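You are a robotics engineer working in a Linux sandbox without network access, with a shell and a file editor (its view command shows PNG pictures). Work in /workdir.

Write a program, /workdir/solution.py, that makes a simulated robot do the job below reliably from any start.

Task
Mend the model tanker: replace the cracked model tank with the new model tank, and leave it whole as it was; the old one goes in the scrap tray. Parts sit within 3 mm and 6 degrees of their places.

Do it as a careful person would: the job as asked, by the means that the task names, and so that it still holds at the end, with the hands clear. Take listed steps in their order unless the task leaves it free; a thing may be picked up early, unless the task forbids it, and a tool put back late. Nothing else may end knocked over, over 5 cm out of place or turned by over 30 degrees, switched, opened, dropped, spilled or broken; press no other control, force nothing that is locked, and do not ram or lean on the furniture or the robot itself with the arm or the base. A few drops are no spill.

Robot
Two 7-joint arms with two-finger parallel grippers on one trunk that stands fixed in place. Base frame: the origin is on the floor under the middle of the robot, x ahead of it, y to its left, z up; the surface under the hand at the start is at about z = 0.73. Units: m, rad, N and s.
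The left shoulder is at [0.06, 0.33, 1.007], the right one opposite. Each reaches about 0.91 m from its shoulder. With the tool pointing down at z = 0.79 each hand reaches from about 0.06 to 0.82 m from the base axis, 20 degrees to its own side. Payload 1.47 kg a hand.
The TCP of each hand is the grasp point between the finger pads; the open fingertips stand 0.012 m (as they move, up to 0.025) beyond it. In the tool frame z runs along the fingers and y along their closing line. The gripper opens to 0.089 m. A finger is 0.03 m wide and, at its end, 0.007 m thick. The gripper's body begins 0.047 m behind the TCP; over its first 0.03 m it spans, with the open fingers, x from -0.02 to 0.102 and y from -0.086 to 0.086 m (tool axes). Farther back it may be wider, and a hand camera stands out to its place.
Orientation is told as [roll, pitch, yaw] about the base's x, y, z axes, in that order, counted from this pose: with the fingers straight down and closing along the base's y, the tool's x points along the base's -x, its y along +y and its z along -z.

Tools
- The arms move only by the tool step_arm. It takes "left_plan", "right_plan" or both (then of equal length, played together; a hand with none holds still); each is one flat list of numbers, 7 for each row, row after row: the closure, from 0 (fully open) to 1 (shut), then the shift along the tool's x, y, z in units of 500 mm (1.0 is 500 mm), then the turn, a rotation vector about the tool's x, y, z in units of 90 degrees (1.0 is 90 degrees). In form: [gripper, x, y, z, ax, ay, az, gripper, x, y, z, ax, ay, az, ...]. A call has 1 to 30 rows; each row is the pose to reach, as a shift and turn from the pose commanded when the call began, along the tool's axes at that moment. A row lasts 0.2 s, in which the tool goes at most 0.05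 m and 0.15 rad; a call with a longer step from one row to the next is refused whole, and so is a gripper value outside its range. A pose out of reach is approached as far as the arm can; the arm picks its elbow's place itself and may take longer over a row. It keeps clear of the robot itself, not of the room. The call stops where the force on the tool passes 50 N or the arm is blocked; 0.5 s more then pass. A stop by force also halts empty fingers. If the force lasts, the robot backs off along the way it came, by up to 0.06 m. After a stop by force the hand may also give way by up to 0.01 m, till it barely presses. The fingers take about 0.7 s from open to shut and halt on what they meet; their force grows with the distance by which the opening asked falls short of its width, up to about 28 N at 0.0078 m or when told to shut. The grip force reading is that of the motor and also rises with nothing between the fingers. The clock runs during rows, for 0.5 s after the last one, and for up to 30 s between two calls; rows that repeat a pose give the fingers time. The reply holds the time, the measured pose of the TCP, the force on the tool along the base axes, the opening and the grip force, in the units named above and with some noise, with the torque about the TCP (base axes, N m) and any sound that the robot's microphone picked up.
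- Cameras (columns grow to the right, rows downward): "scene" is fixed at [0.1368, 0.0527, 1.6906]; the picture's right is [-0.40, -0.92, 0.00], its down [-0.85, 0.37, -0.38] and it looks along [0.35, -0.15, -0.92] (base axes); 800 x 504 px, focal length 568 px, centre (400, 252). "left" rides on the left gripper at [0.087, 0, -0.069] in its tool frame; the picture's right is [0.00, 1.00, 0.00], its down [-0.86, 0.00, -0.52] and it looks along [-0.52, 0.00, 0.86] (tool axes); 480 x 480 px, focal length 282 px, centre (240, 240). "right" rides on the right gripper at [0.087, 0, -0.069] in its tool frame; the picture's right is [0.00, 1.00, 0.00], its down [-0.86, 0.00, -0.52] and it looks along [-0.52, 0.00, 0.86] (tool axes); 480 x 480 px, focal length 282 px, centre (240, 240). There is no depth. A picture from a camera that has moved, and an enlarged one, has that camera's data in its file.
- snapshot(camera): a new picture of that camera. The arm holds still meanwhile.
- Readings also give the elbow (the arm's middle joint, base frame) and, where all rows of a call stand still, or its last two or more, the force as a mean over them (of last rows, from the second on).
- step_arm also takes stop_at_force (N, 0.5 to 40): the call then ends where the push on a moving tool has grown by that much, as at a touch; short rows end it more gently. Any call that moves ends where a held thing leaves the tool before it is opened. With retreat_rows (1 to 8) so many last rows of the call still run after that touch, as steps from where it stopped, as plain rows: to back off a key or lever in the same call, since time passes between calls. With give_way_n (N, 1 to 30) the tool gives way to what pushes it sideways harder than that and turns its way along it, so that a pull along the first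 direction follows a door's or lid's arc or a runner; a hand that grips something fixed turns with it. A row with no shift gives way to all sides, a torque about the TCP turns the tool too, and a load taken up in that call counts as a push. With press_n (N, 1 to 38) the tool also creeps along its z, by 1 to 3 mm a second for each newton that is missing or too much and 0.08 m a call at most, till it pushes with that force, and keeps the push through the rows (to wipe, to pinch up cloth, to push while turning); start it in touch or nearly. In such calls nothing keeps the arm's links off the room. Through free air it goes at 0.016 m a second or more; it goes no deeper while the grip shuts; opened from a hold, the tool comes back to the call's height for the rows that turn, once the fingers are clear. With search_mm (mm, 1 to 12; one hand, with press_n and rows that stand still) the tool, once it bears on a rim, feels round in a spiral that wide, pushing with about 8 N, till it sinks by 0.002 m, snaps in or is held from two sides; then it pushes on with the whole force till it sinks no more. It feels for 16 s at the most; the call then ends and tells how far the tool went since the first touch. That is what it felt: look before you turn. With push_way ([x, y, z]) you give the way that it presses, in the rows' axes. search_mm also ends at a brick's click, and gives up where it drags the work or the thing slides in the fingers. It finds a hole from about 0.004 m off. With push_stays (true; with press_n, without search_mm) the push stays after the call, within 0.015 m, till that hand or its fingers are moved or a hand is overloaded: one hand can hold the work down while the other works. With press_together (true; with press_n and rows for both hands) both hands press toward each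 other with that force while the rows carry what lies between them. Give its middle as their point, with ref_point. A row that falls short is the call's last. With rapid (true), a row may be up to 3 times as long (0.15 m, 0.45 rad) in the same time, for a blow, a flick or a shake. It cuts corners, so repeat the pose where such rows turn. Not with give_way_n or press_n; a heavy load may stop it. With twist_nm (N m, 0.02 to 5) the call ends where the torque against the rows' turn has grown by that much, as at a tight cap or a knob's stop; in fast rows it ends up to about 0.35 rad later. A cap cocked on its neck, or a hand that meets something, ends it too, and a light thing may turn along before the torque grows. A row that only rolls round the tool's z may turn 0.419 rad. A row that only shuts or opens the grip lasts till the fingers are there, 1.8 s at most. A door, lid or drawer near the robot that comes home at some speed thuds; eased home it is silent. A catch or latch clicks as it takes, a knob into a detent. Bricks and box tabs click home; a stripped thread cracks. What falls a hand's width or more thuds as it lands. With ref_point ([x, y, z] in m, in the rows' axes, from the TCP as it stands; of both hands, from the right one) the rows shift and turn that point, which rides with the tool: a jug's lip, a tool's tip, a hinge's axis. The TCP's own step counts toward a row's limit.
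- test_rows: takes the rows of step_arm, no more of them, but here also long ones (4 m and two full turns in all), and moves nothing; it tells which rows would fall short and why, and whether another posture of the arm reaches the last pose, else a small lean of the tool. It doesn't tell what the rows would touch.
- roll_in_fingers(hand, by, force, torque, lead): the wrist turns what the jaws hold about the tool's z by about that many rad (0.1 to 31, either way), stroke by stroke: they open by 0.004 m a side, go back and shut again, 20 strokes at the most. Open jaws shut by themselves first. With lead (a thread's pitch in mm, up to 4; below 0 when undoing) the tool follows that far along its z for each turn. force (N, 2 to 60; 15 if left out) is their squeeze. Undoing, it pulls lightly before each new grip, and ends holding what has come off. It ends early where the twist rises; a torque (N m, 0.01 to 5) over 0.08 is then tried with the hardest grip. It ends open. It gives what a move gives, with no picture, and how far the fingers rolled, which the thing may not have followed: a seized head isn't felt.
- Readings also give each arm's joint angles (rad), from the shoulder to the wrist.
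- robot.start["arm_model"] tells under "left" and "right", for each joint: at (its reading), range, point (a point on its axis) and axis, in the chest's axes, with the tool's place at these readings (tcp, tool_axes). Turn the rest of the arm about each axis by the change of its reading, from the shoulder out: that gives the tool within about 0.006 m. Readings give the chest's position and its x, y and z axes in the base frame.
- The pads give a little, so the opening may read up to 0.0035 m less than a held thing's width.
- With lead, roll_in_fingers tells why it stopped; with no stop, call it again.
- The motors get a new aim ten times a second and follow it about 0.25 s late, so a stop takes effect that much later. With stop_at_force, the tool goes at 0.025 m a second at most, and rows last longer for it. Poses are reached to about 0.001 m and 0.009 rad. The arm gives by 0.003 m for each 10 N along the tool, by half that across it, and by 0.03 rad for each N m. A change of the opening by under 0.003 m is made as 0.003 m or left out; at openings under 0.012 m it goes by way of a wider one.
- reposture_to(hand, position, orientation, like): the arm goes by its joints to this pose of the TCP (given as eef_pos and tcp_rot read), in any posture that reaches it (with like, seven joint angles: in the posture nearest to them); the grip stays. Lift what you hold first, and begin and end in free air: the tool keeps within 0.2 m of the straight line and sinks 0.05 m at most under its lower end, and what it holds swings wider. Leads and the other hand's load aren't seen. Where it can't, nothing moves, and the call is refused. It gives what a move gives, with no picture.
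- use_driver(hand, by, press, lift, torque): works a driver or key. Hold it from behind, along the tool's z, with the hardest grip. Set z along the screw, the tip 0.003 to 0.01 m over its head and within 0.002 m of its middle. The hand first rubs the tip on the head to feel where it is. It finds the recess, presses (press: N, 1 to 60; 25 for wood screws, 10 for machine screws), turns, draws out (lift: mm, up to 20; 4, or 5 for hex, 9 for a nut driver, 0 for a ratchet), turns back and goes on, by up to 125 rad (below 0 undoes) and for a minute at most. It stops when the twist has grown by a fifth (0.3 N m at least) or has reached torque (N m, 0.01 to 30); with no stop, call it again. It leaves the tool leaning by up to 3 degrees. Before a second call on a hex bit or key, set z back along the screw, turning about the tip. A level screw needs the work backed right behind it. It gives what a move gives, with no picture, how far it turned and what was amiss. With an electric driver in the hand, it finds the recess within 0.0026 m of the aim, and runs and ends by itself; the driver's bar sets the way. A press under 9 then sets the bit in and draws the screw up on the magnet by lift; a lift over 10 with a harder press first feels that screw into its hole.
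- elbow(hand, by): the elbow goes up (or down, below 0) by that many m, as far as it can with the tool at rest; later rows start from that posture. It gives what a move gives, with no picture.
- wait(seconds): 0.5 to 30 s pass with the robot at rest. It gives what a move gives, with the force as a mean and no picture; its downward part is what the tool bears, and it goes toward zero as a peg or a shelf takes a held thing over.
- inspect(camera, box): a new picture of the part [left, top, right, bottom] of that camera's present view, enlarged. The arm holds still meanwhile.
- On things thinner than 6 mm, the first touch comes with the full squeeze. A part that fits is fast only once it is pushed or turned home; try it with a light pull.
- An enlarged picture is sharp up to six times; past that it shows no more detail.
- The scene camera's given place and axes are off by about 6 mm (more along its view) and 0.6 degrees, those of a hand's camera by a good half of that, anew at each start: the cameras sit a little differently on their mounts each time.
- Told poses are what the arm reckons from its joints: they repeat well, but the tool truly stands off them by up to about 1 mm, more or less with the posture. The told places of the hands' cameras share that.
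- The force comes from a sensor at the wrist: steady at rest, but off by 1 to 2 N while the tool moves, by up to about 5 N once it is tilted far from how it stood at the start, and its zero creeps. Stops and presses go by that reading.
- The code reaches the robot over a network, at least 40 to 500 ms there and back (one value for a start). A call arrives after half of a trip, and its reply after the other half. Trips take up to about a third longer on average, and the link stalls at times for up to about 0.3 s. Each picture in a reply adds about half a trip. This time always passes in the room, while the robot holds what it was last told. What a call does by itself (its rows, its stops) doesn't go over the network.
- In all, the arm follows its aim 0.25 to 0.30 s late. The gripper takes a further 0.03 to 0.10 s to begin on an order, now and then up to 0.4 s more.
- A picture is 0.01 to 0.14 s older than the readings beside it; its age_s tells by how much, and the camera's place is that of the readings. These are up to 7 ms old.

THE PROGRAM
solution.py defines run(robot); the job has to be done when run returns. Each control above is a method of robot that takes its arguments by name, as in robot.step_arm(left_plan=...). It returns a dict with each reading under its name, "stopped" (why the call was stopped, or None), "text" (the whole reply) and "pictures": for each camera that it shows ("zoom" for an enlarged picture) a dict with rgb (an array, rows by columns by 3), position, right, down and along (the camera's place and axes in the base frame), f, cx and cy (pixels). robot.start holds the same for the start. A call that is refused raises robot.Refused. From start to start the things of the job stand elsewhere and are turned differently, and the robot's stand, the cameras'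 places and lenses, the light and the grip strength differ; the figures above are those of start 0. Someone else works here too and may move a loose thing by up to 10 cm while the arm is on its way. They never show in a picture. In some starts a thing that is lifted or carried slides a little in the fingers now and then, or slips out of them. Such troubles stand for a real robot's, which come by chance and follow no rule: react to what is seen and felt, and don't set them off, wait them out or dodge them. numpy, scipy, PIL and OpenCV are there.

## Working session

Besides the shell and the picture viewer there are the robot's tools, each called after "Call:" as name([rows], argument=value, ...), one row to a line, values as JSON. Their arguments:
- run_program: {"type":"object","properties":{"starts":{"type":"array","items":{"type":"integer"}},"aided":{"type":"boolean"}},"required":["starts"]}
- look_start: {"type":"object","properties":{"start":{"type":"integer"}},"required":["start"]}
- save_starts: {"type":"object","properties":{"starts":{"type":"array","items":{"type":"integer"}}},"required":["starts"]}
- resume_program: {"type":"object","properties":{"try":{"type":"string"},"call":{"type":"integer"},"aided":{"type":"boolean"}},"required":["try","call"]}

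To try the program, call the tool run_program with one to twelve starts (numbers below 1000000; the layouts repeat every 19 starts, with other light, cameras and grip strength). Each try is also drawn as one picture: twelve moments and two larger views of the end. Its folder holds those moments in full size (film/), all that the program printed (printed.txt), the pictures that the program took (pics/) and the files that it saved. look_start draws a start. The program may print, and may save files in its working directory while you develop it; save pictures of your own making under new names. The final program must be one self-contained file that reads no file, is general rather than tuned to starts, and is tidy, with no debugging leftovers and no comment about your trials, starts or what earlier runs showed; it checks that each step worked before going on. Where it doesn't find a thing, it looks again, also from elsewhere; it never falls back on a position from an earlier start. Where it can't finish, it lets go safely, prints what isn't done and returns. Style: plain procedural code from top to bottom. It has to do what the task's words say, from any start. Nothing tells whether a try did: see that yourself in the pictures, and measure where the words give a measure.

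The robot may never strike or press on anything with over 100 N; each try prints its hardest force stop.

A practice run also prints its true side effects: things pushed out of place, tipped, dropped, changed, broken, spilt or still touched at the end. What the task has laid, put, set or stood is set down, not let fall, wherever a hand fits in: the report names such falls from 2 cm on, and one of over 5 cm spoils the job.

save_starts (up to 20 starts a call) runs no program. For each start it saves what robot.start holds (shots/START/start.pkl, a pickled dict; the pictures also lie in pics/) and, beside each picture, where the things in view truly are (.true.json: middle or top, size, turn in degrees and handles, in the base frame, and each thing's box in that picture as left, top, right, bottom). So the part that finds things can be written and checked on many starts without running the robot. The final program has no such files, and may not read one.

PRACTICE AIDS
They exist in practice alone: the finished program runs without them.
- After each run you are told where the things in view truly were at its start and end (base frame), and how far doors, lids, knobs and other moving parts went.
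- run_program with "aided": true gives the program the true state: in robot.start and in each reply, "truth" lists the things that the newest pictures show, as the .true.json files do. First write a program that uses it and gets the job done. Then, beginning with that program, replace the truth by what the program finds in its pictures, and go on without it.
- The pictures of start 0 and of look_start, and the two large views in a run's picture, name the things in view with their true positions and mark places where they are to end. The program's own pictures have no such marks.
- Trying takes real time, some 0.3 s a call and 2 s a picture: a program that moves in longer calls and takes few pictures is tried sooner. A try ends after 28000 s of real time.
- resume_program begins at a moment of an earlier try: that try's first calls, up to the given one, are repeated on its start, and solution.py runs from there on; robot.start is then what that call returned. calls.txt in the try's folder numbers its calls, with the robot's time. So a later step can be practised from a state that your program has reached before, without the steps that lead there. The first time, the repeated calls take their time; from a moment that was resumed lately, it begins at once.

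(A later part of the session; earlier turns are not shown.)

```bash
cd /workdir && awk '$1>160 && $1<300' runs/048_start120/log.txt | grep -v "judge" | cut -c1-190; echo; awk '$1>160 && $1<600' runs/048_start120/truth.txt | cut -c1-330 | head -40
```

```text
 161.0       c76 right [ 638.2 -253.7  787.1] off [-0.2  0.3 12.6] F [0.7, -0.2, 0.5] open 53.9 elb -0.3062 q3 -0.07  stopped in row 7 (right hand): touch
 161.0 stand True dz 0.6
 162.1       c77 right [ 638.2 -253.6  787.1] off [0.  0.1 0. ] F [0.4, -0.1, 0.2] open 60.0 elb -0.3062 q3 -0.07  
 163.3       c78 right [ 638.4 -254.1  847.5] off [ 0.1 -0.4  0.4] F [0.9, -0.2, 0.1] open 60.0 elb -0.3101 q3 -0.07  
 163.3 view 19 c79
 163.3 locate scrap tray 0.68 [ 638.  -252.5  738.   -89.2    0.1] ERR [ 0.  -0.4 -1. ] yaw -0.2 tilt 0
 163.3 locate cracked tank 0.86 [ 638.5 -251.8  742.4  -88.8    0.2] ERR [0.5 0.3 0.1] yaw 0.2 tilt 0
 163.3 placed cracked tank [-0.64  0.45  0.32 -0.07 -0.09  0.42]
 163.3 ==== new tank True
 163.3 plan new tank 10.2 left tilt 0.59 0.59 w 54 c 0 cam 1.0 to [ 689.5  -16.8  783.6 -107.9    0.1] chassis stretch [466, 636]
 165.5       c80 right [ 637.8 -254.9  938.4] off [-0.7 -1.  -0.3] F [0.3, 0.0, -0.3] open 60.0 elb -0.3143 q3 -0.08  
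 169.2       c81 right [ 499.6 -309.7 1059.7] off [-0.4  0.3 -0.3] F [0.3, 0.0, -0.1] open 60.0 elb -0.3281 q3 0.04  
 172.4       c82 left [715.  217.4 844.3] off [-0.4  0.4 -1.4] F [0.2, 0.0, -0.1] open 71.9 elb 0.3269 q3 0.23  
 172.4 view 20 c83
 172.4 locate new tank 0.72 [722.9 215.9 738.5 -19.4   0. ] ERR [ 1.  -1.1 -0.8] yaw -0.4 tilt 1
 174.1       c84 left [717.1 218.2 830.2] off [-0.1  0.3 -0.2] F [0.0, 0.4, 0.2] open 71.9 elb 0.3259 q3 0.22  
 176.6       c85 left [716.9 218.3 784.8] off [-0.3  0.4 -0.6] F [0.1, 0.3, -0.3] open 71.9 elb 0.3261 q3 0.21  
 178.4       c86 left [716.7 218.1 785. ] off [-0.5  0.2 -0.4] F [-0.1, 0.2, -0.1] open 53.9 elb 0.3272 q3 0.22  
 180.5       c87 left [716.3 218.4 794.3] off [-0.9  0.5 -0.1] F [0.0, 0.0, -0.8] open 53.9 elb 0.3269 q3 0.22  
 180.5    pull 9 F [0.0, 0.0, -0.8] []
 182.1       c88 left [716.  217.9 845.4] off [-1.2  0.  -0. ] F [-0.2, 0.3, -1.2] open 53.9 elb 0.327 q3 0.22  
 182.1 view 21 c89
 182.1 hold new tank [0] [ 0.23 -0.14  0.11  0.05 -0.62  0.07]
 182.1 plan new tank 6.1 left tilt 0.60 0.59 w 54 c 0 cam 1.0 to [ 689.5  -16.8  783.6 -107.9    0.1] chassis stretch [469, 636]
 187.4       c90 left [691.9 -11.  889.6] off [ 0.2 -0.2 -0.5] F [0.1, 0.3, -0.6] open 53.9 elb 0.284 q3 0.73  
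 187.4 view 22 c91
 187.4 hold new tank [0] [-0.01 -0.05 -0.55  0.03 -0.28  0.11]
 187.4 locate chassis 0.98 [ 687.4  -18.   738.9 -108.1    0. ] ERR [-1.  -0.9  0.3] yaw -0.1 tilt 0
 189.7       c92 left [689.8 -11.9 885.1] off [ 0.2  0.4 -0.6] F [0.2, 0.4, -0.7] open 53.9 elb 0.2871 q3 0.74  
 192.2       c93 left [689.6 -12.  840.7] off [-0.   0.3 -1.3] F [0.1, 0.3, -0.4] open 53.9 elb 0.2899 q3 0.72  
 193.2       c94 left [686.9 -11.1 844.4] off [ 0.2  0.7 -0.6] F [0.3, 0.0, -0.5] open 53.9 elb 0.3079 q3 0.73  
 193.2 view 23 c95
 193.2 hold new tank [0] [ 1.09  0.07 -0.14  0.01 -0.72  0.06]
 193.2 locate chassis 0.76 [ 688.   -18.6  738.3 -107.9    0. ] ERR [-0.5 -1.5 -0.3] yaw 0.1 tilt 0
 195.7       c96 left [687.8 -12.2 842.1] off [ 0.5 -0.2 -0.5] F [0.0, 0.4, -0.6] open 53.9 elb 0.3061 q3 0.72  
 197.3       c97 left [687.9 -12.4 838.8] off [ 0.6 -0.4  0.5] F [-0.5, 0.2, 0.3] open 53.9 elb 0.3059 q3 0.72  
 197.3 enter (1, -1) (0, 0) depth 4.4 at [ 0.4   0.95  0.43  0.19 -0.23  0.27] F [-0.5, 0.2, 0.3]
 199.0       c98 left [683.3 -14.1 838.8] off [ 0.4  0.1 -0.2] F [0.2, 0.6, -0.5] open 53.9 elb 0.3071 q3 0.72  
 199.0    side F [0.2, 0.6, -0.5]
 200.9       c99 left [689.  -13.4 834.5] off [ 0.3 -0.2  0.1] F [0.0, 0.5, -0.3] open 53.9 elb 0.2859 q3 0.71  
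 200.9    upright F [0.0, 0.5, -0.3]
 203.0       c100 left [689.2 -13.1 831.1] off [-0.  -0.2  9.5] F [-0.2, 0.5, 0.7] open 53.9 elb 0.287 q3 0.71  stopped in row 7 (left hand): touch
 203.0    down 0.6 F [-0.2, 0.5, 0.7]
 204.1       c101 left [689.1 -13.1 831.1] off [-0.1  0.   0. ] F [-0.2, 0.4, 0.0] open 71.9 elb 0.287 q3 0.71  
 206.1       c102 left [689.6 -13.4 891.5] off [-0.2 -0.1  0.4] F [0.0, 0.1, 0.1] open 71.9 elb 0.281 q3 0.72  
 206.1 view 24 c103
 206.1 locate chassis 0.66 [ 687.8  -17.6  739.9 -108.     0.2] ERR [-0.5 -0.5  1.2] yaw 0.0 tilt 0
 206.1 locate new tank 0.72 [ 687.2  -18.5  785.1 -108.2    0.6] ERR [-1.5 -0.4  1.8] yaw -0.2 tilt 0
 206.1 placed new tank [ 0.98 -0.39  0.25 -0.41 -0.25 -0.19]
 206.1 ==== front strap True
 206.1 plan front strap 3.0 right tilt 0.20 0.20 w 62 c 0 cam 1.0 to [ 699.    16.6  784.8 -108.     0.2] chassis stretch [598, 628]
 207.9       c104 left [680.2  -8.4 939.3] off [-0.  -0.3  0.4] F [-0.1, 0.2, -0.6] open 71.9 elb 0.288 q3 0.73  
 210.8       c105 left [ 330.1  400.9 1057.8] off [0.1 0.9 0.8] F [0.3, 0.1, -0.1] open 71.9 elb 0.295 q3 -0.01  
 216.3       c106 right [ 701.  -197.9  890.6] off [ 0.2  0.  -0.2] F [-0.1, 0.0, 0.4] open 80.0 elb -0.304 q3 0.30  
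 218.2       c107 right [ 751.1 -169.9  848.3] off [ 0.  -0.  -0.2] F [0.1, 0.3, 0.9] open 80.0 elb -0.307 q3 0.41  
 218.2 view 25 c108
 218.2 locate front strap 0.61 [ 750.9 -170.5  738.   161.7    0. ] ERR [-0.1 -0.5 -1.3] yaw -0.3 tilt 0
 219.6       c109 right [ 748.5 -170.   831.8] off [-0.7 -0.1 -0.4] F [-0.1, 0.4, 0.4] open 80.0 elb -0.308 q3 0.40  
 222.1       c110 right [ 749.1 -170.1  787. ] off [-0.1 -0.2 -0.2] F [-0.1, 0.4, 0.2] open 80.0 elb -0.3069 q3 0.38  
 223.9       c111 right [ 749.1 -170.2  787.2] off [-0.1 -0.3  0. ] F [-0.3, 0.5, 0.2] open 62.3 elb -0.3069 q3 0.38  
 226.0       c112 right [ 749.2 -170.3  796. ] off [ 0.  -0.4 -0.2] F [-0.4, 0.3, -0.1] open 62.3 elb -0.3069 q3 0.39  
 226.0    pull 9 F [-0.4, 0.3, -0.1] []
 227.9       c113 right [ 748.8 -169.8  847.3] off [-0.4  0.1  0.1] F [-0.2, 0.2, 0.3] open 62.3 elb -0.3079 q3 0.41  
 227.9 view 26 c114
 227.9 hold front strap [0] [-0.24 -0.1  -0.06 -0.03 -0.48 -0.  ]
 227.9 plan front strap 2.1 right tilt 0.19 0.20 w 62 c 0 cam 1.0 to [ 699.    16.6  784.8 -108.     0.2] chassis stretch [607, 628]
 235.2       c115 right [658.9 -84.7 899.1] off [-0.4  0.3 -0.8] F [0.3, -0.3, 0.1] open 62.3 elb -0.238 q3 0.06  
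 239.1       c116 right [697.5  14.4 894.1] off [-0.9  0.2  0. ] F [0.1, 0.6, 0.3] open 62.3 elb -0.2009 q3 -0.19  
 239.1 view 27 c117
 239.1 hold front strap [0] [ 0.45 -0.02  0.29 -0.05  0.15 -0.  ]
 239.1 locate chassis 0.72 [ 689.6  -16.8  738.3 -107.8    0.1] ERR [ 1.2  0.4 -0.3] yaw 0.2 tilt 0
 241.4       c118 right [700.3  15.6 890.6] off [ 0.1 -0.2  0.4] F [0.3, 0.3, 0.5] open 62.3 elb -0.1999 q3 -0.19  
 244.1       c119 right [699.8  15.9 842.4] off [-0.4  0.1 -0.8] F [0.3, 0.2, 0.1] open 62.3 elb -0.1959 q3 -0.18  
 245.4       c120 right [697.9   8.6 842.6] off [0.1 0.2 0.3] F [0.8, 0.3, 0.0] open 62.3 elb -0.2179 q3 -0.09  
 245.4 view 28 c121
 245.4 hold front strap [0] [-0.64  0.06 -0.25  0.01  0.22 -0.02]
 245.4 locate chassis 0.83 [ 690.5  -17.9  737.6 -107.6    0.1] ERR [ 1.9 -0.8 -1. ] yaw 0.4 tilt 0
 247.9       c122 right [697.4   6.6 839.2] off [-0.8  0.  -0.6] F [0.6, 0.2, 0.1] open 62.3 elb -0.219 q3 -0.08  
 249.4       c123 right [697.1   6.6 838.5] off [-1.1  0.   3. ] F [0.2, 0.1, 0.5] open 62.3 elb -0.219 q3 -0.08  stopped in row 4 (right hand): touch
 249.4 enter (1, -1) (0, 0) depth 6.7 at [-0.07 -1.01  3.04  0.03 -0.26 -0.24] F [0.2, 0.1, 0.5]
 250.8       c124 right [697.1   3.6 839.1] off [-0.   0.4  0.6] F [-0.1, 1.9, 1.1] open 62.3 elb -0.222 q3 -0.07  
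 250.8    side F [-0.1, 1.9, 1.1]
 252.9       c125 right [700.4  12.7 839.5] off [ 0.2 -0.2  1.5] F [-1.3, -0.3, 2.2] open 62.3 elb -0.1969 q3 -0.18  
 252.9    upright F [-1.3, -0.3, 2.2]
 254.4       c126 right [700.6  13.2 839.4] off [ 0.2 -0.1 16.6] F [0.4, 0.6, 1.1] open 62.3 elb -0.1971 q3 -0.18  stopped in row 4 (right hand): touch
 254.4    down 7.6 F [0.4, 0.6, 1.1]
 255.8       c127 right [700.2  12.8 845. ] off [-0.4 -0.4 -0.4] F [0.1, 0.1, 0.2] open 62.3 elb -0.1979 q3 -0.18  
 257.1       c128 right [698.7   5.7 842.5] off [-0.1 -0.7  0.7] F [0.1, 0.5, 0.0] open 62.3 elb -0.2202 q3 -0.08  
 257.1 view 29 c129
 257.1 hold front strap [0] [ 0.11  0.04 -0.03 -0.01 -0.41 -0.02]
 257.1 locate chassis 0.67 [ 691.1  -17.9  737.7 -107.5    0. ] ERR [ 2.5 -0.7 -0.9] yaw 0.5 tilt 0
 259.6       c130 right [698.8   6.5 839.5] off [-0.5  0.2 -0.4] F [-0.2, 0.8, 0.1] open 62.3 elb -0.2207 q3 -0.07  
 261.1       c131 right [698.6   6.5 839.1] off [-0.7  0.2  3.5] F [0.4, 0.7, 0.6] open 62.3 elb -0.2199 q3 -0.07  stopped in row 4 (right hand): touch
 261.1 enter (1, -1) (0, 0.6) depth 7.3 at [-0.73 -0.78  3.48 -0.03  0.06  0.17] F [0.4, 0.7, 0.6]
 262.5       c132 right [698.    3.3 839.3] off [-0.3  0.3  0.2] F [-1.1, 1.3, 0.7] open 62.3 elb -0.222 q3 -0.07  
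 262.5    side F [-1.1, 1.3, 0.7]
 264.6       c133 right [701.1  12.1 839.1] off [-0.2 -0.6  0.5] F [0.1, 0.4, 1.7] open 62.3 elb -0.197 q3 -0.18  
 264.6    upright F [0.1, 0.4, 1.7]
 266.0       c134 right [701.3  12.6 839.2] off [-0.1 -0.4 16.2] F [0.0, 0.1, 1.2] open 62.3 elb -0.197 q3 -0.18  stopped in row 4 (right hand): touch
 266.0    down 7.2 F [0.0, 0.1, 1.2]
 267.5       c135 right [701.6  13.3 845.8] off [0.3 0.7 0.6] F [-0.9, 0.6, 0.4] open 62.3 elb -0.1979 q3 -0.18  
 268.8       c136 right [698.6   6.7 841.9] off [0.4 0.  0. ] F [0.3, 0.5, 0.4] open 62.3 elb -0.221 q3 -0.07  
 268.8 view 30 c137
 268.8 hold front strap [0] [ 0.18  0.01  0.05 -0.   -0.27 -0.01]
 268.8 locate chassis 0.49 [ 691.3  -16.9  738.6 -107.6    0.1] ERR [2.7 0.2 0. ] yaw 0.4 tilt 0
 271.1       c138 right [698.3   8.1 840.8] off [-0.   0.6  0.1] F [0.5, 0.4, 0.0] open 62.3 elb -0.2198 q3 -0.07  
 272.9       c139 right [697.9   8.  838.2] off [-0.4  0.5  1.8] F [0.1, 0.5, 0.5] open 62.3 elb -0.22 q3 -0.07  stopped in row 5 (right hand): touch
 272.9 enter (1, -1) (0, -0.6) depth 5.5 at [-0.58 -0.71  1.72 -0.16 -0.18 -0.08] F [0.1, 0.5, 0.5]
 274.3       c140 right [696.6   4.4 838.3] off [-0.7  0.3  0.1] F [-0.7, 1.3, 0.3] open 62.3 elb -0.223 q3 -0.07  
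 274.3    side F [-0.7, 1.3, 0.3]
 276.4       c141 right [700.3  13.2 839.3] off [-0.  -0.6  1.6] F [0.5, 0.8, 2.0] open 62.3 elb -0.1971 q3 -0.18  
 276.4    upright F [0.5, 0.8, 2.0]
 278.1       c142 right [700.1  12.9 839.3] off [-0.4 -1.3 15.5] F [-0.1, -0.1, 1.4] open 62.3 elb -0.1981 q3 -0.18  stopped in row 5 (right hand): touch
 278.1    down 6.5 F [-0.1, -0.1, 1.4]
 279.5       c143 right [700.1  13.6 845.5] off [0.  0.7 0.2] F [-0.2, 0.4, 0.5] open 62.3 elb -0.1979 q3 -0.18  
 280.8       c144 right [699.6   6.8 843.7] off [-0.1  0.8  1. ] F [-0.6, 1.0, 1.0] open 62.3 elb -0.2209 q3 -0.07  
 280.8 view 31 c145
 280.8 hold front strap [0] [ 0.22 -0.01  0.21  0.01  0.13 -0.  ]
 280.8 locate chassis 0.63 [ 692.3  -17.5  738.6 -107.6    0.1] ERR [ 3.7 -0.4  0. ] yaw 0.4 tilt 0
 283.4       c146 right [699.8   7.2 840.3] off [-1.   1.4 -0.3] F [-3.2, 1.1, 1.5] open 62.3 elb -0.2211 q3 -0.07  
 285.1       c147 right [700.1   7.2 839.1] off [-0.7  1.4  2.8] F [-2.0, 0.8, 1.1] open 62.3 elb -0.2209 q3 -0.07  stopped in row 5 (right hand): touch
 285.1 enter (1, -1) (1, 1.1) depth 6.5 at [-1.65 -1.5   2.55 -0.5  -0.06 -0.11] F [-2.0, 0.8, 1.1]
 286.7       c148 right [699.2   4.8 839.9] off [-0.5  2.4  0.8] F [0.0, 5.1, 1.0] open 62.3 elb -0.222 q3 -0.07  
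 286.7    side F [0.0, 5.1, 1.0]
 288.8       c149 right [702.1  10.9 839.7] off [-0.7 -1.2  1.1] F [-4.3, 0.1, 2.3] open 62.3 elb -0.1979 q3 -0.18  
 288.8    upright F [-4.3, 0.1, 2.3]
 290.3       c150 right [702.5  11.  839.4] off [-0.4 -1.5 15.8] F [-2.1, 1.1, 1.2] open 62.3 elb -0.1979 q3 -0.18  stopped in row 4 (right hand): touch
 290.3    down 6.8 F [-2.1, 1.1, 1.2]
 292.6       c151 right [702.9  11.6 844.5] off [ 0.4  0.6 -0.9] F [-0.2, 0.0, 0.5] open 62.3 elb -0.198 q3 -0.18  
 294.7       c152 right [700.    9.2 842.2] off [ 0.7  0.9 -0.4] F [-0.5, 1.2, 0.7] open 62.3 elb -0.22 q3 -0.07  
 294.7 view 32 c153
 294.7 hold front strap [0] [-0.59  0.02 -0.06  0.02  0.52 -0.01]
 294.7 locate chassis 0.71 [ 692.3  -17.5  738.5 -107.7    0.2] ERR [ 2.8 -0.5 -0. ] yaw 0.3 tilt 0
 297.3       c154 right [699.3   8.  840.7] off [0.  0.  0.1] F [-0.6, 1.1, 0.8] open 62.3 elb -0.219 q3 -0.08  
 298.8       c155 right [699.1   7.8 839.2] off [-0.2 -0.2  2.9] F [-0.2, 0.9, 0.7] open 62.3 elb -0.219 q3 -0.08  stopped in row 4 (right hand): touch
 298.8 enter (1, -1) (-1, -1.1) depth 6.7 at [-0.38  0.45  2.94  0.66  0.01  0.34] F [-0.2, 0.9, 0.7]

 165.5 c81 ed model tank [[638, -252, 769, -89, 0]] el tank strap [[751, -170, 769, 162, 0], [559, -73, 769, 162, 0]] anker chassis [[694, 0, 790, -108, 0]] ew model tank [[722, 217, 766, -19, 1]] scrap tray [[638, -252, 751, -89, 0]] tanker ladder [[583, 70, 744, -108, 0]]
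 169.2 c82 ed model tank [[638, -252, 769, -89, 0]] el tank strap [[751, -170, 769, 162, 0], [559, -73, 769, 162, 0]] anker chassis [[694, 0, 790, -108, 0]] ew model tank [[722, 217, 766, -19, 1]] scrap tray [[638, -252, 751, -89, 0]] tanker ladder [[583, 70, 744, -108, 0]] anker leaflet [[968, -18, 863, -93, 0]]
 176.6 c86 ed model tank [[638, -252, 769, -89, 0]] el tank strap [[751, -170, 769, 162, 0], [559, -73, 769, 162, 0]] anker chassis [[694, 0, 790, -108, 0]] ew model tank [[722, 217, 766, -19, 2]] scrap tray [[638, -252, 751, -89, 0]] tanker ladder [[583, 70, 744, -108, 0]] anker leaflet [[968, -18, 863, -93, 0]]
 178.4 c87 ed model tank [[638, -252, 769, -89, 0]] el tank strap [[751, -170, 769, 162, 0], [559, -73, 769, 162, 0]] anker chassis [[694, 0, 790, -108, 0]] ew model tank [[722, 217, 775, -19, 2]] scrap tray [[638, -252, 751, -89, 0]] tanker ladder [[583, 70, 744, -108, 0]] anker leaflet [[968, -18, 863, -93, 0]]
 180.5 c88 ed model tank [[638, -252, 769, -89, 0]] el tank strap [[751, -170, 769, 162, 0], [559, -73, 769, 162, 0]] anker chassis [[694, 0, 790, -108, 0]] ew model tank [[721, 217, 826, -19, 2]] scrap tray [[638, -252, 751, -89, 0]] tanker ladder [[583, 70, 744, -108, 0]] anker leaflet [[968, -18, 863, -93, 0]]
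 182.1 c90 ed model tank [[638, -252, 769, -89, 0]] el tank strap [[751, -170, 769, 162, 0], [559, -73, 769, 162, 0]] anker chassis [[694, 0, 790, -108, 0]] ew model tank [[690, -15, 870, -108, 2]] scrap tray [[638, -252, 751, -89, 0]] tanker ladder [[583, 70, 744, -108, 0]] anker leaflet [[968, -18, 863, -93, 0]]
 187.4 c91 ed model tank [[638, -252, 769, -89, 0]] el tank strap [[751, -170, 769, 162, 0], [559, -73, 769, 162, 0]] anker chassis [[694, 0, 790, -108, 0]] ew model tank [[690, -15, 869, -108, 1]] scrap tray [[638, -252, 751, -89, 0]] tanker ladder [[583, 70, 744, -108, 0]] anker leaflet [[968, -18, 863, -93, 0]]
 187.4 c92 ed model tank [[638, -252, 769, -89, 0]] el tank strap [[751, -170, 769, 162, 0], [559, -73, 769, 162, 0]] anker chassis [[694, 0, 790, -108, 0]] ew model tank [[688, -17, 866, -108, 1]] scrap tray [[638, -252, 751, -89, 0]] tanker ladder [[583, 70, 744, -108, 0]] anker leaflet [[968, -18, 863, -93, 0]]
 189.7 c93 ed model tank [[638, -252, 769, -89, 0]] el tank strap [[751, -170, 769, 162, 0], [559, -73, 769, 162, 0]] anker chassis [[694, 0, 790, -108, 0]] ew model tank [[688, -17, 821, -108, 1]] scrap tray [[638, -252, 751, -89, 0]] tanker ladder [[583, 70, 744, -108, 0]] anker leaflet [[968, -18, 863, -93, 0]]
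 192.2 c94 ed model tank [[638, -252, 769, -89, 0]] el tank strap [[751, -170, 769, 162, 0], [559, -73, 769, 162, 0]] anker chassis [[694, 0, 790, -108, 0]] ew model tank [[688, -16, 825, -108, 8]] scrap tray [[638, -252, 751, -89, 0]] tanker ladder [[583, 70, 744, -108, 0]] anker leaflet [[968, -18, 863, -93, 0]]
 193.2 c96 ed model tank [[638, -252, 769, -89, 0]] el tank strap [[751, -170, 769, 162, 0], [559, -73, 769, 162, 0]] anker chassis [[694, 0, 790, -108, 0]] ew model tank [[689, -16, 823, -107, 8]] scrap tray [[638, -252, 751, -89, 0]] tanker ladder [[583, 70, 744, -108, 0]] anker leaflet [[968, -18, 863, -93, 0]]
 195.7 c97 ed model tank [[638, -252, 769, -89, 0]] el tank strap [[751, -170, 769, 162, 0], [559, -73, 769, 162, 0]] anker chassis [[694, 0, 790, -108, 0]] ew model tank [[689, -17, 819, -107, 8]] scrap tray [[638, -252, 751, -89, 0]] tanker ladder [[583, 70, 744, -108, 0]] anker leaflet [[968, -18, 863, -93, 0]]
 197.3 c98 ed model tank [[638, -252, 769, -89, 0]] el tank strap [[751, -170, 769, 162, 0], [559, -73, 769, 162, 0]] anker chassis [[694, 0, 790, -108, 0]] ew model tank [[684, -18, 819, -107, 8]] scrap tray [[638, -252, 751, -89, 0]] tanker ladder [[583, 70, 744, -108, 0]] anker leaflet [[968, -18, 863, -93, 0]]
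 199.0 c99 ed model tank [[638, -252, 769, -89, 0]] el tank strap [[751, -170, 769, 162, 0], [559, -73, 769, 162, 0]] anker chassis [[694, 0, 790, -108, 0]] ew model tank [[688, -18, 815, -108, 2]] scrap tray [[638, -252, 751, -89, 0]] tanker ladder [[583, 70, 744, -108, 0]] anker leaflet [[968, -18, 863, -93, 0]]
 200.9 c100 ed model tank [[638, -252, 769, -89, 0]] el tank strap [[751, -170, 769, 162, 0], [559, -73, 769, 162, 0]] anker chassis [[694, 0, 790, -108, 0]] ew model tank [[688, -18, 812, -108, 2]] scrap tray [[638, -252, 751, -89, 0]] tanker ladder [[583, 70, 744, -108, 0]] anker leaflet [[968, -18, 863, -93, 0]]
 203.0 c101 ed model tank [[638, -252, 769, -89, 0]] el tank strap [[751, -170, 769, 162, 0], [559, -73, 769, 162, 0]] anker chassis [[694, 0, 790, -108, 0]] ew model tank [[689, -18, 810, -108, 0]] scrap tray [[638, -252, 751, -89, 0]] tanker ladder [[583, 70, 744, -108, 0]] anker leaflet [[968, -18, 863, -93, 0]]
 204.1 c102 ed model tank [[638, -252, 769, -89, 0]] el tank strap [[751, -170, 769, 162, 0], [559, -73, 769, 162, 0]] anker chassis [[694, 0, 790, -108, 0]] ew model tank [[689, -18, 810, -108, 0]] scrap tray [[638, -252, 751, -89, 0]] tanker ladder [[583, 70, 744, -108, 0]] anker leaflet [[968, -18, 863, -93, 0]]
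 207.9 c105 ed model tank [[638, -252, 769, -89, 0]] el tank strap [[751, -170, 769, 162, 0], [559, -73, 769, 162, 0]] anker chassis [[694, 0, 790, -108, 0]] ew model tank [[689, -18, 810, -108, 0]] scrap tray [[638, -252, 751, -89, 0]] tanker ladder [[583, 70, 744, -108, 0]]
 210.8 c106 ed model tank [[638, -252, 769, -89, 0]] el tank strap [[751, -170, 769, 162, 0], [559, -73, 769, 162, 0]] anker chassis [[694, 0, 790, -108, 0]] ew model tank [[689, -18, 810, -108, 0]] scrap tray [[638, -252, 751, -89, 0]] tanker ladder [[583, 70, 744, -108, 0]] anker leaflet [[968, -18, 863, -93, 0]]
 223.9 c112 ed model tank [[638, -252, 769, -89, 0]] el tank strap [[751, -170, 778, 162, 0], [559, -73, 769, 162, 0]] anker chassis [[694, 0, 790, -108, 0]] ew model tank [[689, -18, 810, -108, 0]] scrap tray [[638, -252, 751, -89, 0]] tanker ladder [[583, 70, 744, -108, 0]] anker leaflet [[968, -18, 863, -93, 0]]
 226.0 c113 ed model tank [[638, -252, 769, -89, 0]] el tank strap [[751, -170, 829, 162, 0], [559, -73, 769, 162, 0]] anker chassis [[694, 0, 790, -108, 0]] ew model tank [[689, -18, 810, -108, 0]] scrap tray [[638, -252, 751, -89, 0]] tanker ladder [[583, 70, 744, -108, 0]] anker leaflet [[968, -18, 863, -93, 0]]
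 227.9 c115 ed model tank [[638, -252, 769, -89, 0]] el tank strap [[657, -85, 881, 1, 1], [559, -73, 769, 162, 0]] anker chassis [[694, 0, 790, -108, 0]] ew model tank [[689, -18, 810, -108, 0]] scrap tray [[638, -252, 751, -89, 0]] tanker ladder [[583, 70, 744, -108, 0]] anker leaflet [[968, -18, 863, -93, 0]]
 235.2 c116 ed model tank [[638, -252, 769, -89, 0]] el tank strap [[698, 17, 876, -108, 0], [559, -73, 769, 162, 0]] anker chassis [[694, 0, 790, -108, 0]] ew model tank [[689, -18, 810, -108, 0]] scrap tray [[638, -252, 751, -89, 0]] tanker ladder [[583, 70, 744, -108, 0]] anker leaflet [[968, -18, 863, -93, 0]]
 239.1 c118 ed model tank [[638, -252, 769, -89, 0]] el tank strap [[701, 18, 872, -108, 0], [559, -73, 769, 162, 0]] anker chassis [[694, 0, 790, -108, 0]] ew model tank [[689, -18, 810, -108, 0]] scrap tray [[638, -252, 751, -89, 0]] tanker ladder [[583, 70, 744, -108, 0]] anker leaflet [[968, -18, 863, -93, 0]]
 241.4 c119 ed model tank [[638, -252, 769, -89, 0]] el tank strap [[700, 18, 824, -108, 0], [559, -73, 769, 162, 0]] anker chassis [[694, 0, 790, -108, 0]] ew model tank [[689, -18, 810, -108, 0]] scrap tray [[638, -252, 751, -89, 0]] tanker ladder [[583, 70, 744, -108, 0]] anker leaflet [[968, -18, 863, -93, 0]]
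 244.1 c120 ed model tank [[638, -252, 769, -89, 0]] el tank strap [[699, 15, 825, -108, 11], [559, -73, 769, 162, 0]] anker chassis [[694, 0, 790, -108, 0]] ew model tank [[689, -18, 810, -108, 0]] scrap tray [[638, -252, 751, -89, 0]] tanker ladder [[583, 70, 744, -108, 0]] anker leaflet [[968, -18, 863, -93, 0]]
 245.4 c121 ed model tank [[638, -252, 769, -89, 0]] el tank strap [[700, 14, 824, -108, 11], [559, -73, 769, 162, 0]] anker chassis [[694, 0, 790, -108, 0]] ew model tank [[689, -18, 810, -108, 0]] scrap tray [[638, -252, 751, -89, 0]] tanker ladder [[583, 70, 744, -108, 0]] anker leaflet [[968, -18, 863, -93, 0]]
 245.4 c122 ed model tank [[638, -252, 769, -89, 0]] el tank strap [[699, 13, 822, -108, 11], [559, -73, 769, 162, 0]] anker chassis [[694, 0, 790, -108, 0]] ew model tank [[689, -18, 810, -108, 0]] scrap tray [[638, -252, 751, -89, 0]] tanker ladder [[583, 70, 744, -108, 0]] anker leaflet [[968, -18, 863, -93, 0]]
 247.9 c123 ed model tank [[638, -252, 769, -89, 0]] el tank strap [[699, 13, 821, -108, 11], [559, -73, 769, 162, 0]] anker chassis [[694, 0, 790, -108, 0]] ew model tank [[689, -18, 810, -108, 0]] scrap tray [[638, -252, 751, -89, 0]] tanker ladder [[583, 70, 744, -108, 0]] anker leaflet [[968, -18, 863, -93, 0]]
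 249.4 c124 ed model tank [[638, -252, 769, -89, 0]] el tank strap [[698, 10, 821, -107, 12], [559, -73, 769, 162, 0]] anker chassis [[694, 0, 790, -108, 0]] ew model tank [[689, -18, 810, -108, 0]] scrap tray [[638, -252, 751, -89, 0]] tanker ladder [[583, 70, 744, -108, 0]] anker leaflet [[968, -18, 863, -93, 0]]
 250.8 c125 ed model tank [[638, -252, 769, -89, 0]] el tank strap [[701, 15, 821, -107, 0], [559, -73, 769, 162, 0]] anker chassis [[694, 0, 790, -108, 0]] ew model tank [[690, -18, 811, -108, 2]] scrap tray [[638, -252, 751, -89, 0]] tanker ladder [[583, 70, 744, -108, 0]] anker leaflet [[968, -18, 863, -93, 0]]
 252.9 c126 ed model tank [[638, -252, 769, -89, 0]] el tank strap [[701, 16, 821, -107, 0], [559, -73, 769, 162, 0]] anker chassis [[694, 0, 790, -108, 0]] ew model tank [[690, -18, 811, -108, 3]] scrap tray [[638, -252, 751, -89, 0]] tanker ladder [[583, 70, 744, -108, 0]] anker leaflet [[968, -18, 863, -93, 0]]
 254.4 c127 ed model tank [[638, -252, 769, -89, 0]] el tank strap [[701, 15, 827, -107, 0], [559, -73, 769, 162, 0]] anker chassis [[694, 0, 790, -108, 0]] ew model tank [[689, -18, 811, -108, 2]] scrap tray [[638, -252, 751, -89, 0]] tanker ladder [[583, 70, 744, -108, 0]] anker leaflet [[968, -18, 863, -93, 0]]
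 255.8 c128 ed model tank [[638, -252, 769, -89, 0]] el tank strap [[700, 12, 825, -107, 11], [559, -73, 769, 162, 0]] anker chassis [[694, 0, 790, -108, 0]] ew model tank [[690, -18, 811, -108, 4]] scrap tray [[638, -252, 751, -89, 0]] tanker ladder [[583, 70, 744, -108, 0]] anker leaflet [[968, -18, 863, -93, 0]]
 257.1 c129 ed model tank [[638, -252, 769, -89, 0]] el tank strap [[700, 12, 824, -107, 11], [559, -73, 769, 162, 0]] anker chassis [[694, 0, 790, -108, 0]] ew model tank [[690, -18, 811, -108, 3]] scrap tray [[638, -252, 751, -89, 0]] tanker ladder [[583, 70, 744, -108, 0]] anker leaflet [[968, -18, 863, -93, 0]]
 257.1 c130 ed model tank [[638, -252, 769, -89, 0]] el tank strap [[700, 13, 822, -107, 12], [559, -73, 769, 162, 0]] anker chassis [[694, 0, 790, -108, 0]] ew model tank [[690, -18, 811, -108, 3]] scrap tray [[638, -252, 751, -89, 0]] tanker ladder [[583, 70, 744, -108, 0]] anker leaflet [[968, -18, 863, -93, 0]]
 259.6 c131 ed model tank [[638, -252, 769, -89, 0]] el tank strap [[700, 13, 822, -107, 12], [559, -73, 769, 162, 0]] anker chassis [[694, 0, 790, -108, 0]] ew model tank [[690, -18, 811, -108, 2]] scrap tray [[638, -252, 751, -89, 0]] tanker ladder [[583, 70, 744, -108, 0]] anker leaflet [[968, -18, 863, -93, 0]]
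 261.1 c132 ed model tank [[638, -252, 769, -89, 0]] el tank strap [[699, 10, 822, -108, 12], [559, -73, 769, 162, 0]] anker chassis [[694, 0, 790, -108, 0]] ew model tank [[690, -18, 811, -108, 3]] scrap tray [[638, -252, 751, -89, 0]] tanker ladder [[583, 70, 744, -108, 0]] anker leaflet [[968, -18, 863, -93, 0]]
 262.5 c133 ed model tank [[638, -252, 769, -89, 0]] el tank strap [[702, 15, 821, -108, 0], [559, -73, 769, 162, 0]] anker chassis [[694, 0, 790, -108, 0]] ew model tank [[691, -18, 811, -108, 5]] scrap tray [[638, -252, 751, -89, 0]] tanker ladder [[583, 70, 744, -108, 0]] anker leaflet [[968, -18, 863, -93, 0]]
 264.6 c134 ed model tank [[638, -252, 769, -89, 0]] el tank strap [[702, 15, 821, -107, 0], [559, -73, 769, 162, 0]] anker chassis [[694, 0, 790, -108, 0]] ew model tank [[691, -18, 811, -108, 5]] scrap tray [[638, -252, 751, -89, 0]] tanker ladder [[583, 70, 744, -108, 0]] anker leaflet [[968, -18, 863, -93, 0]]
```

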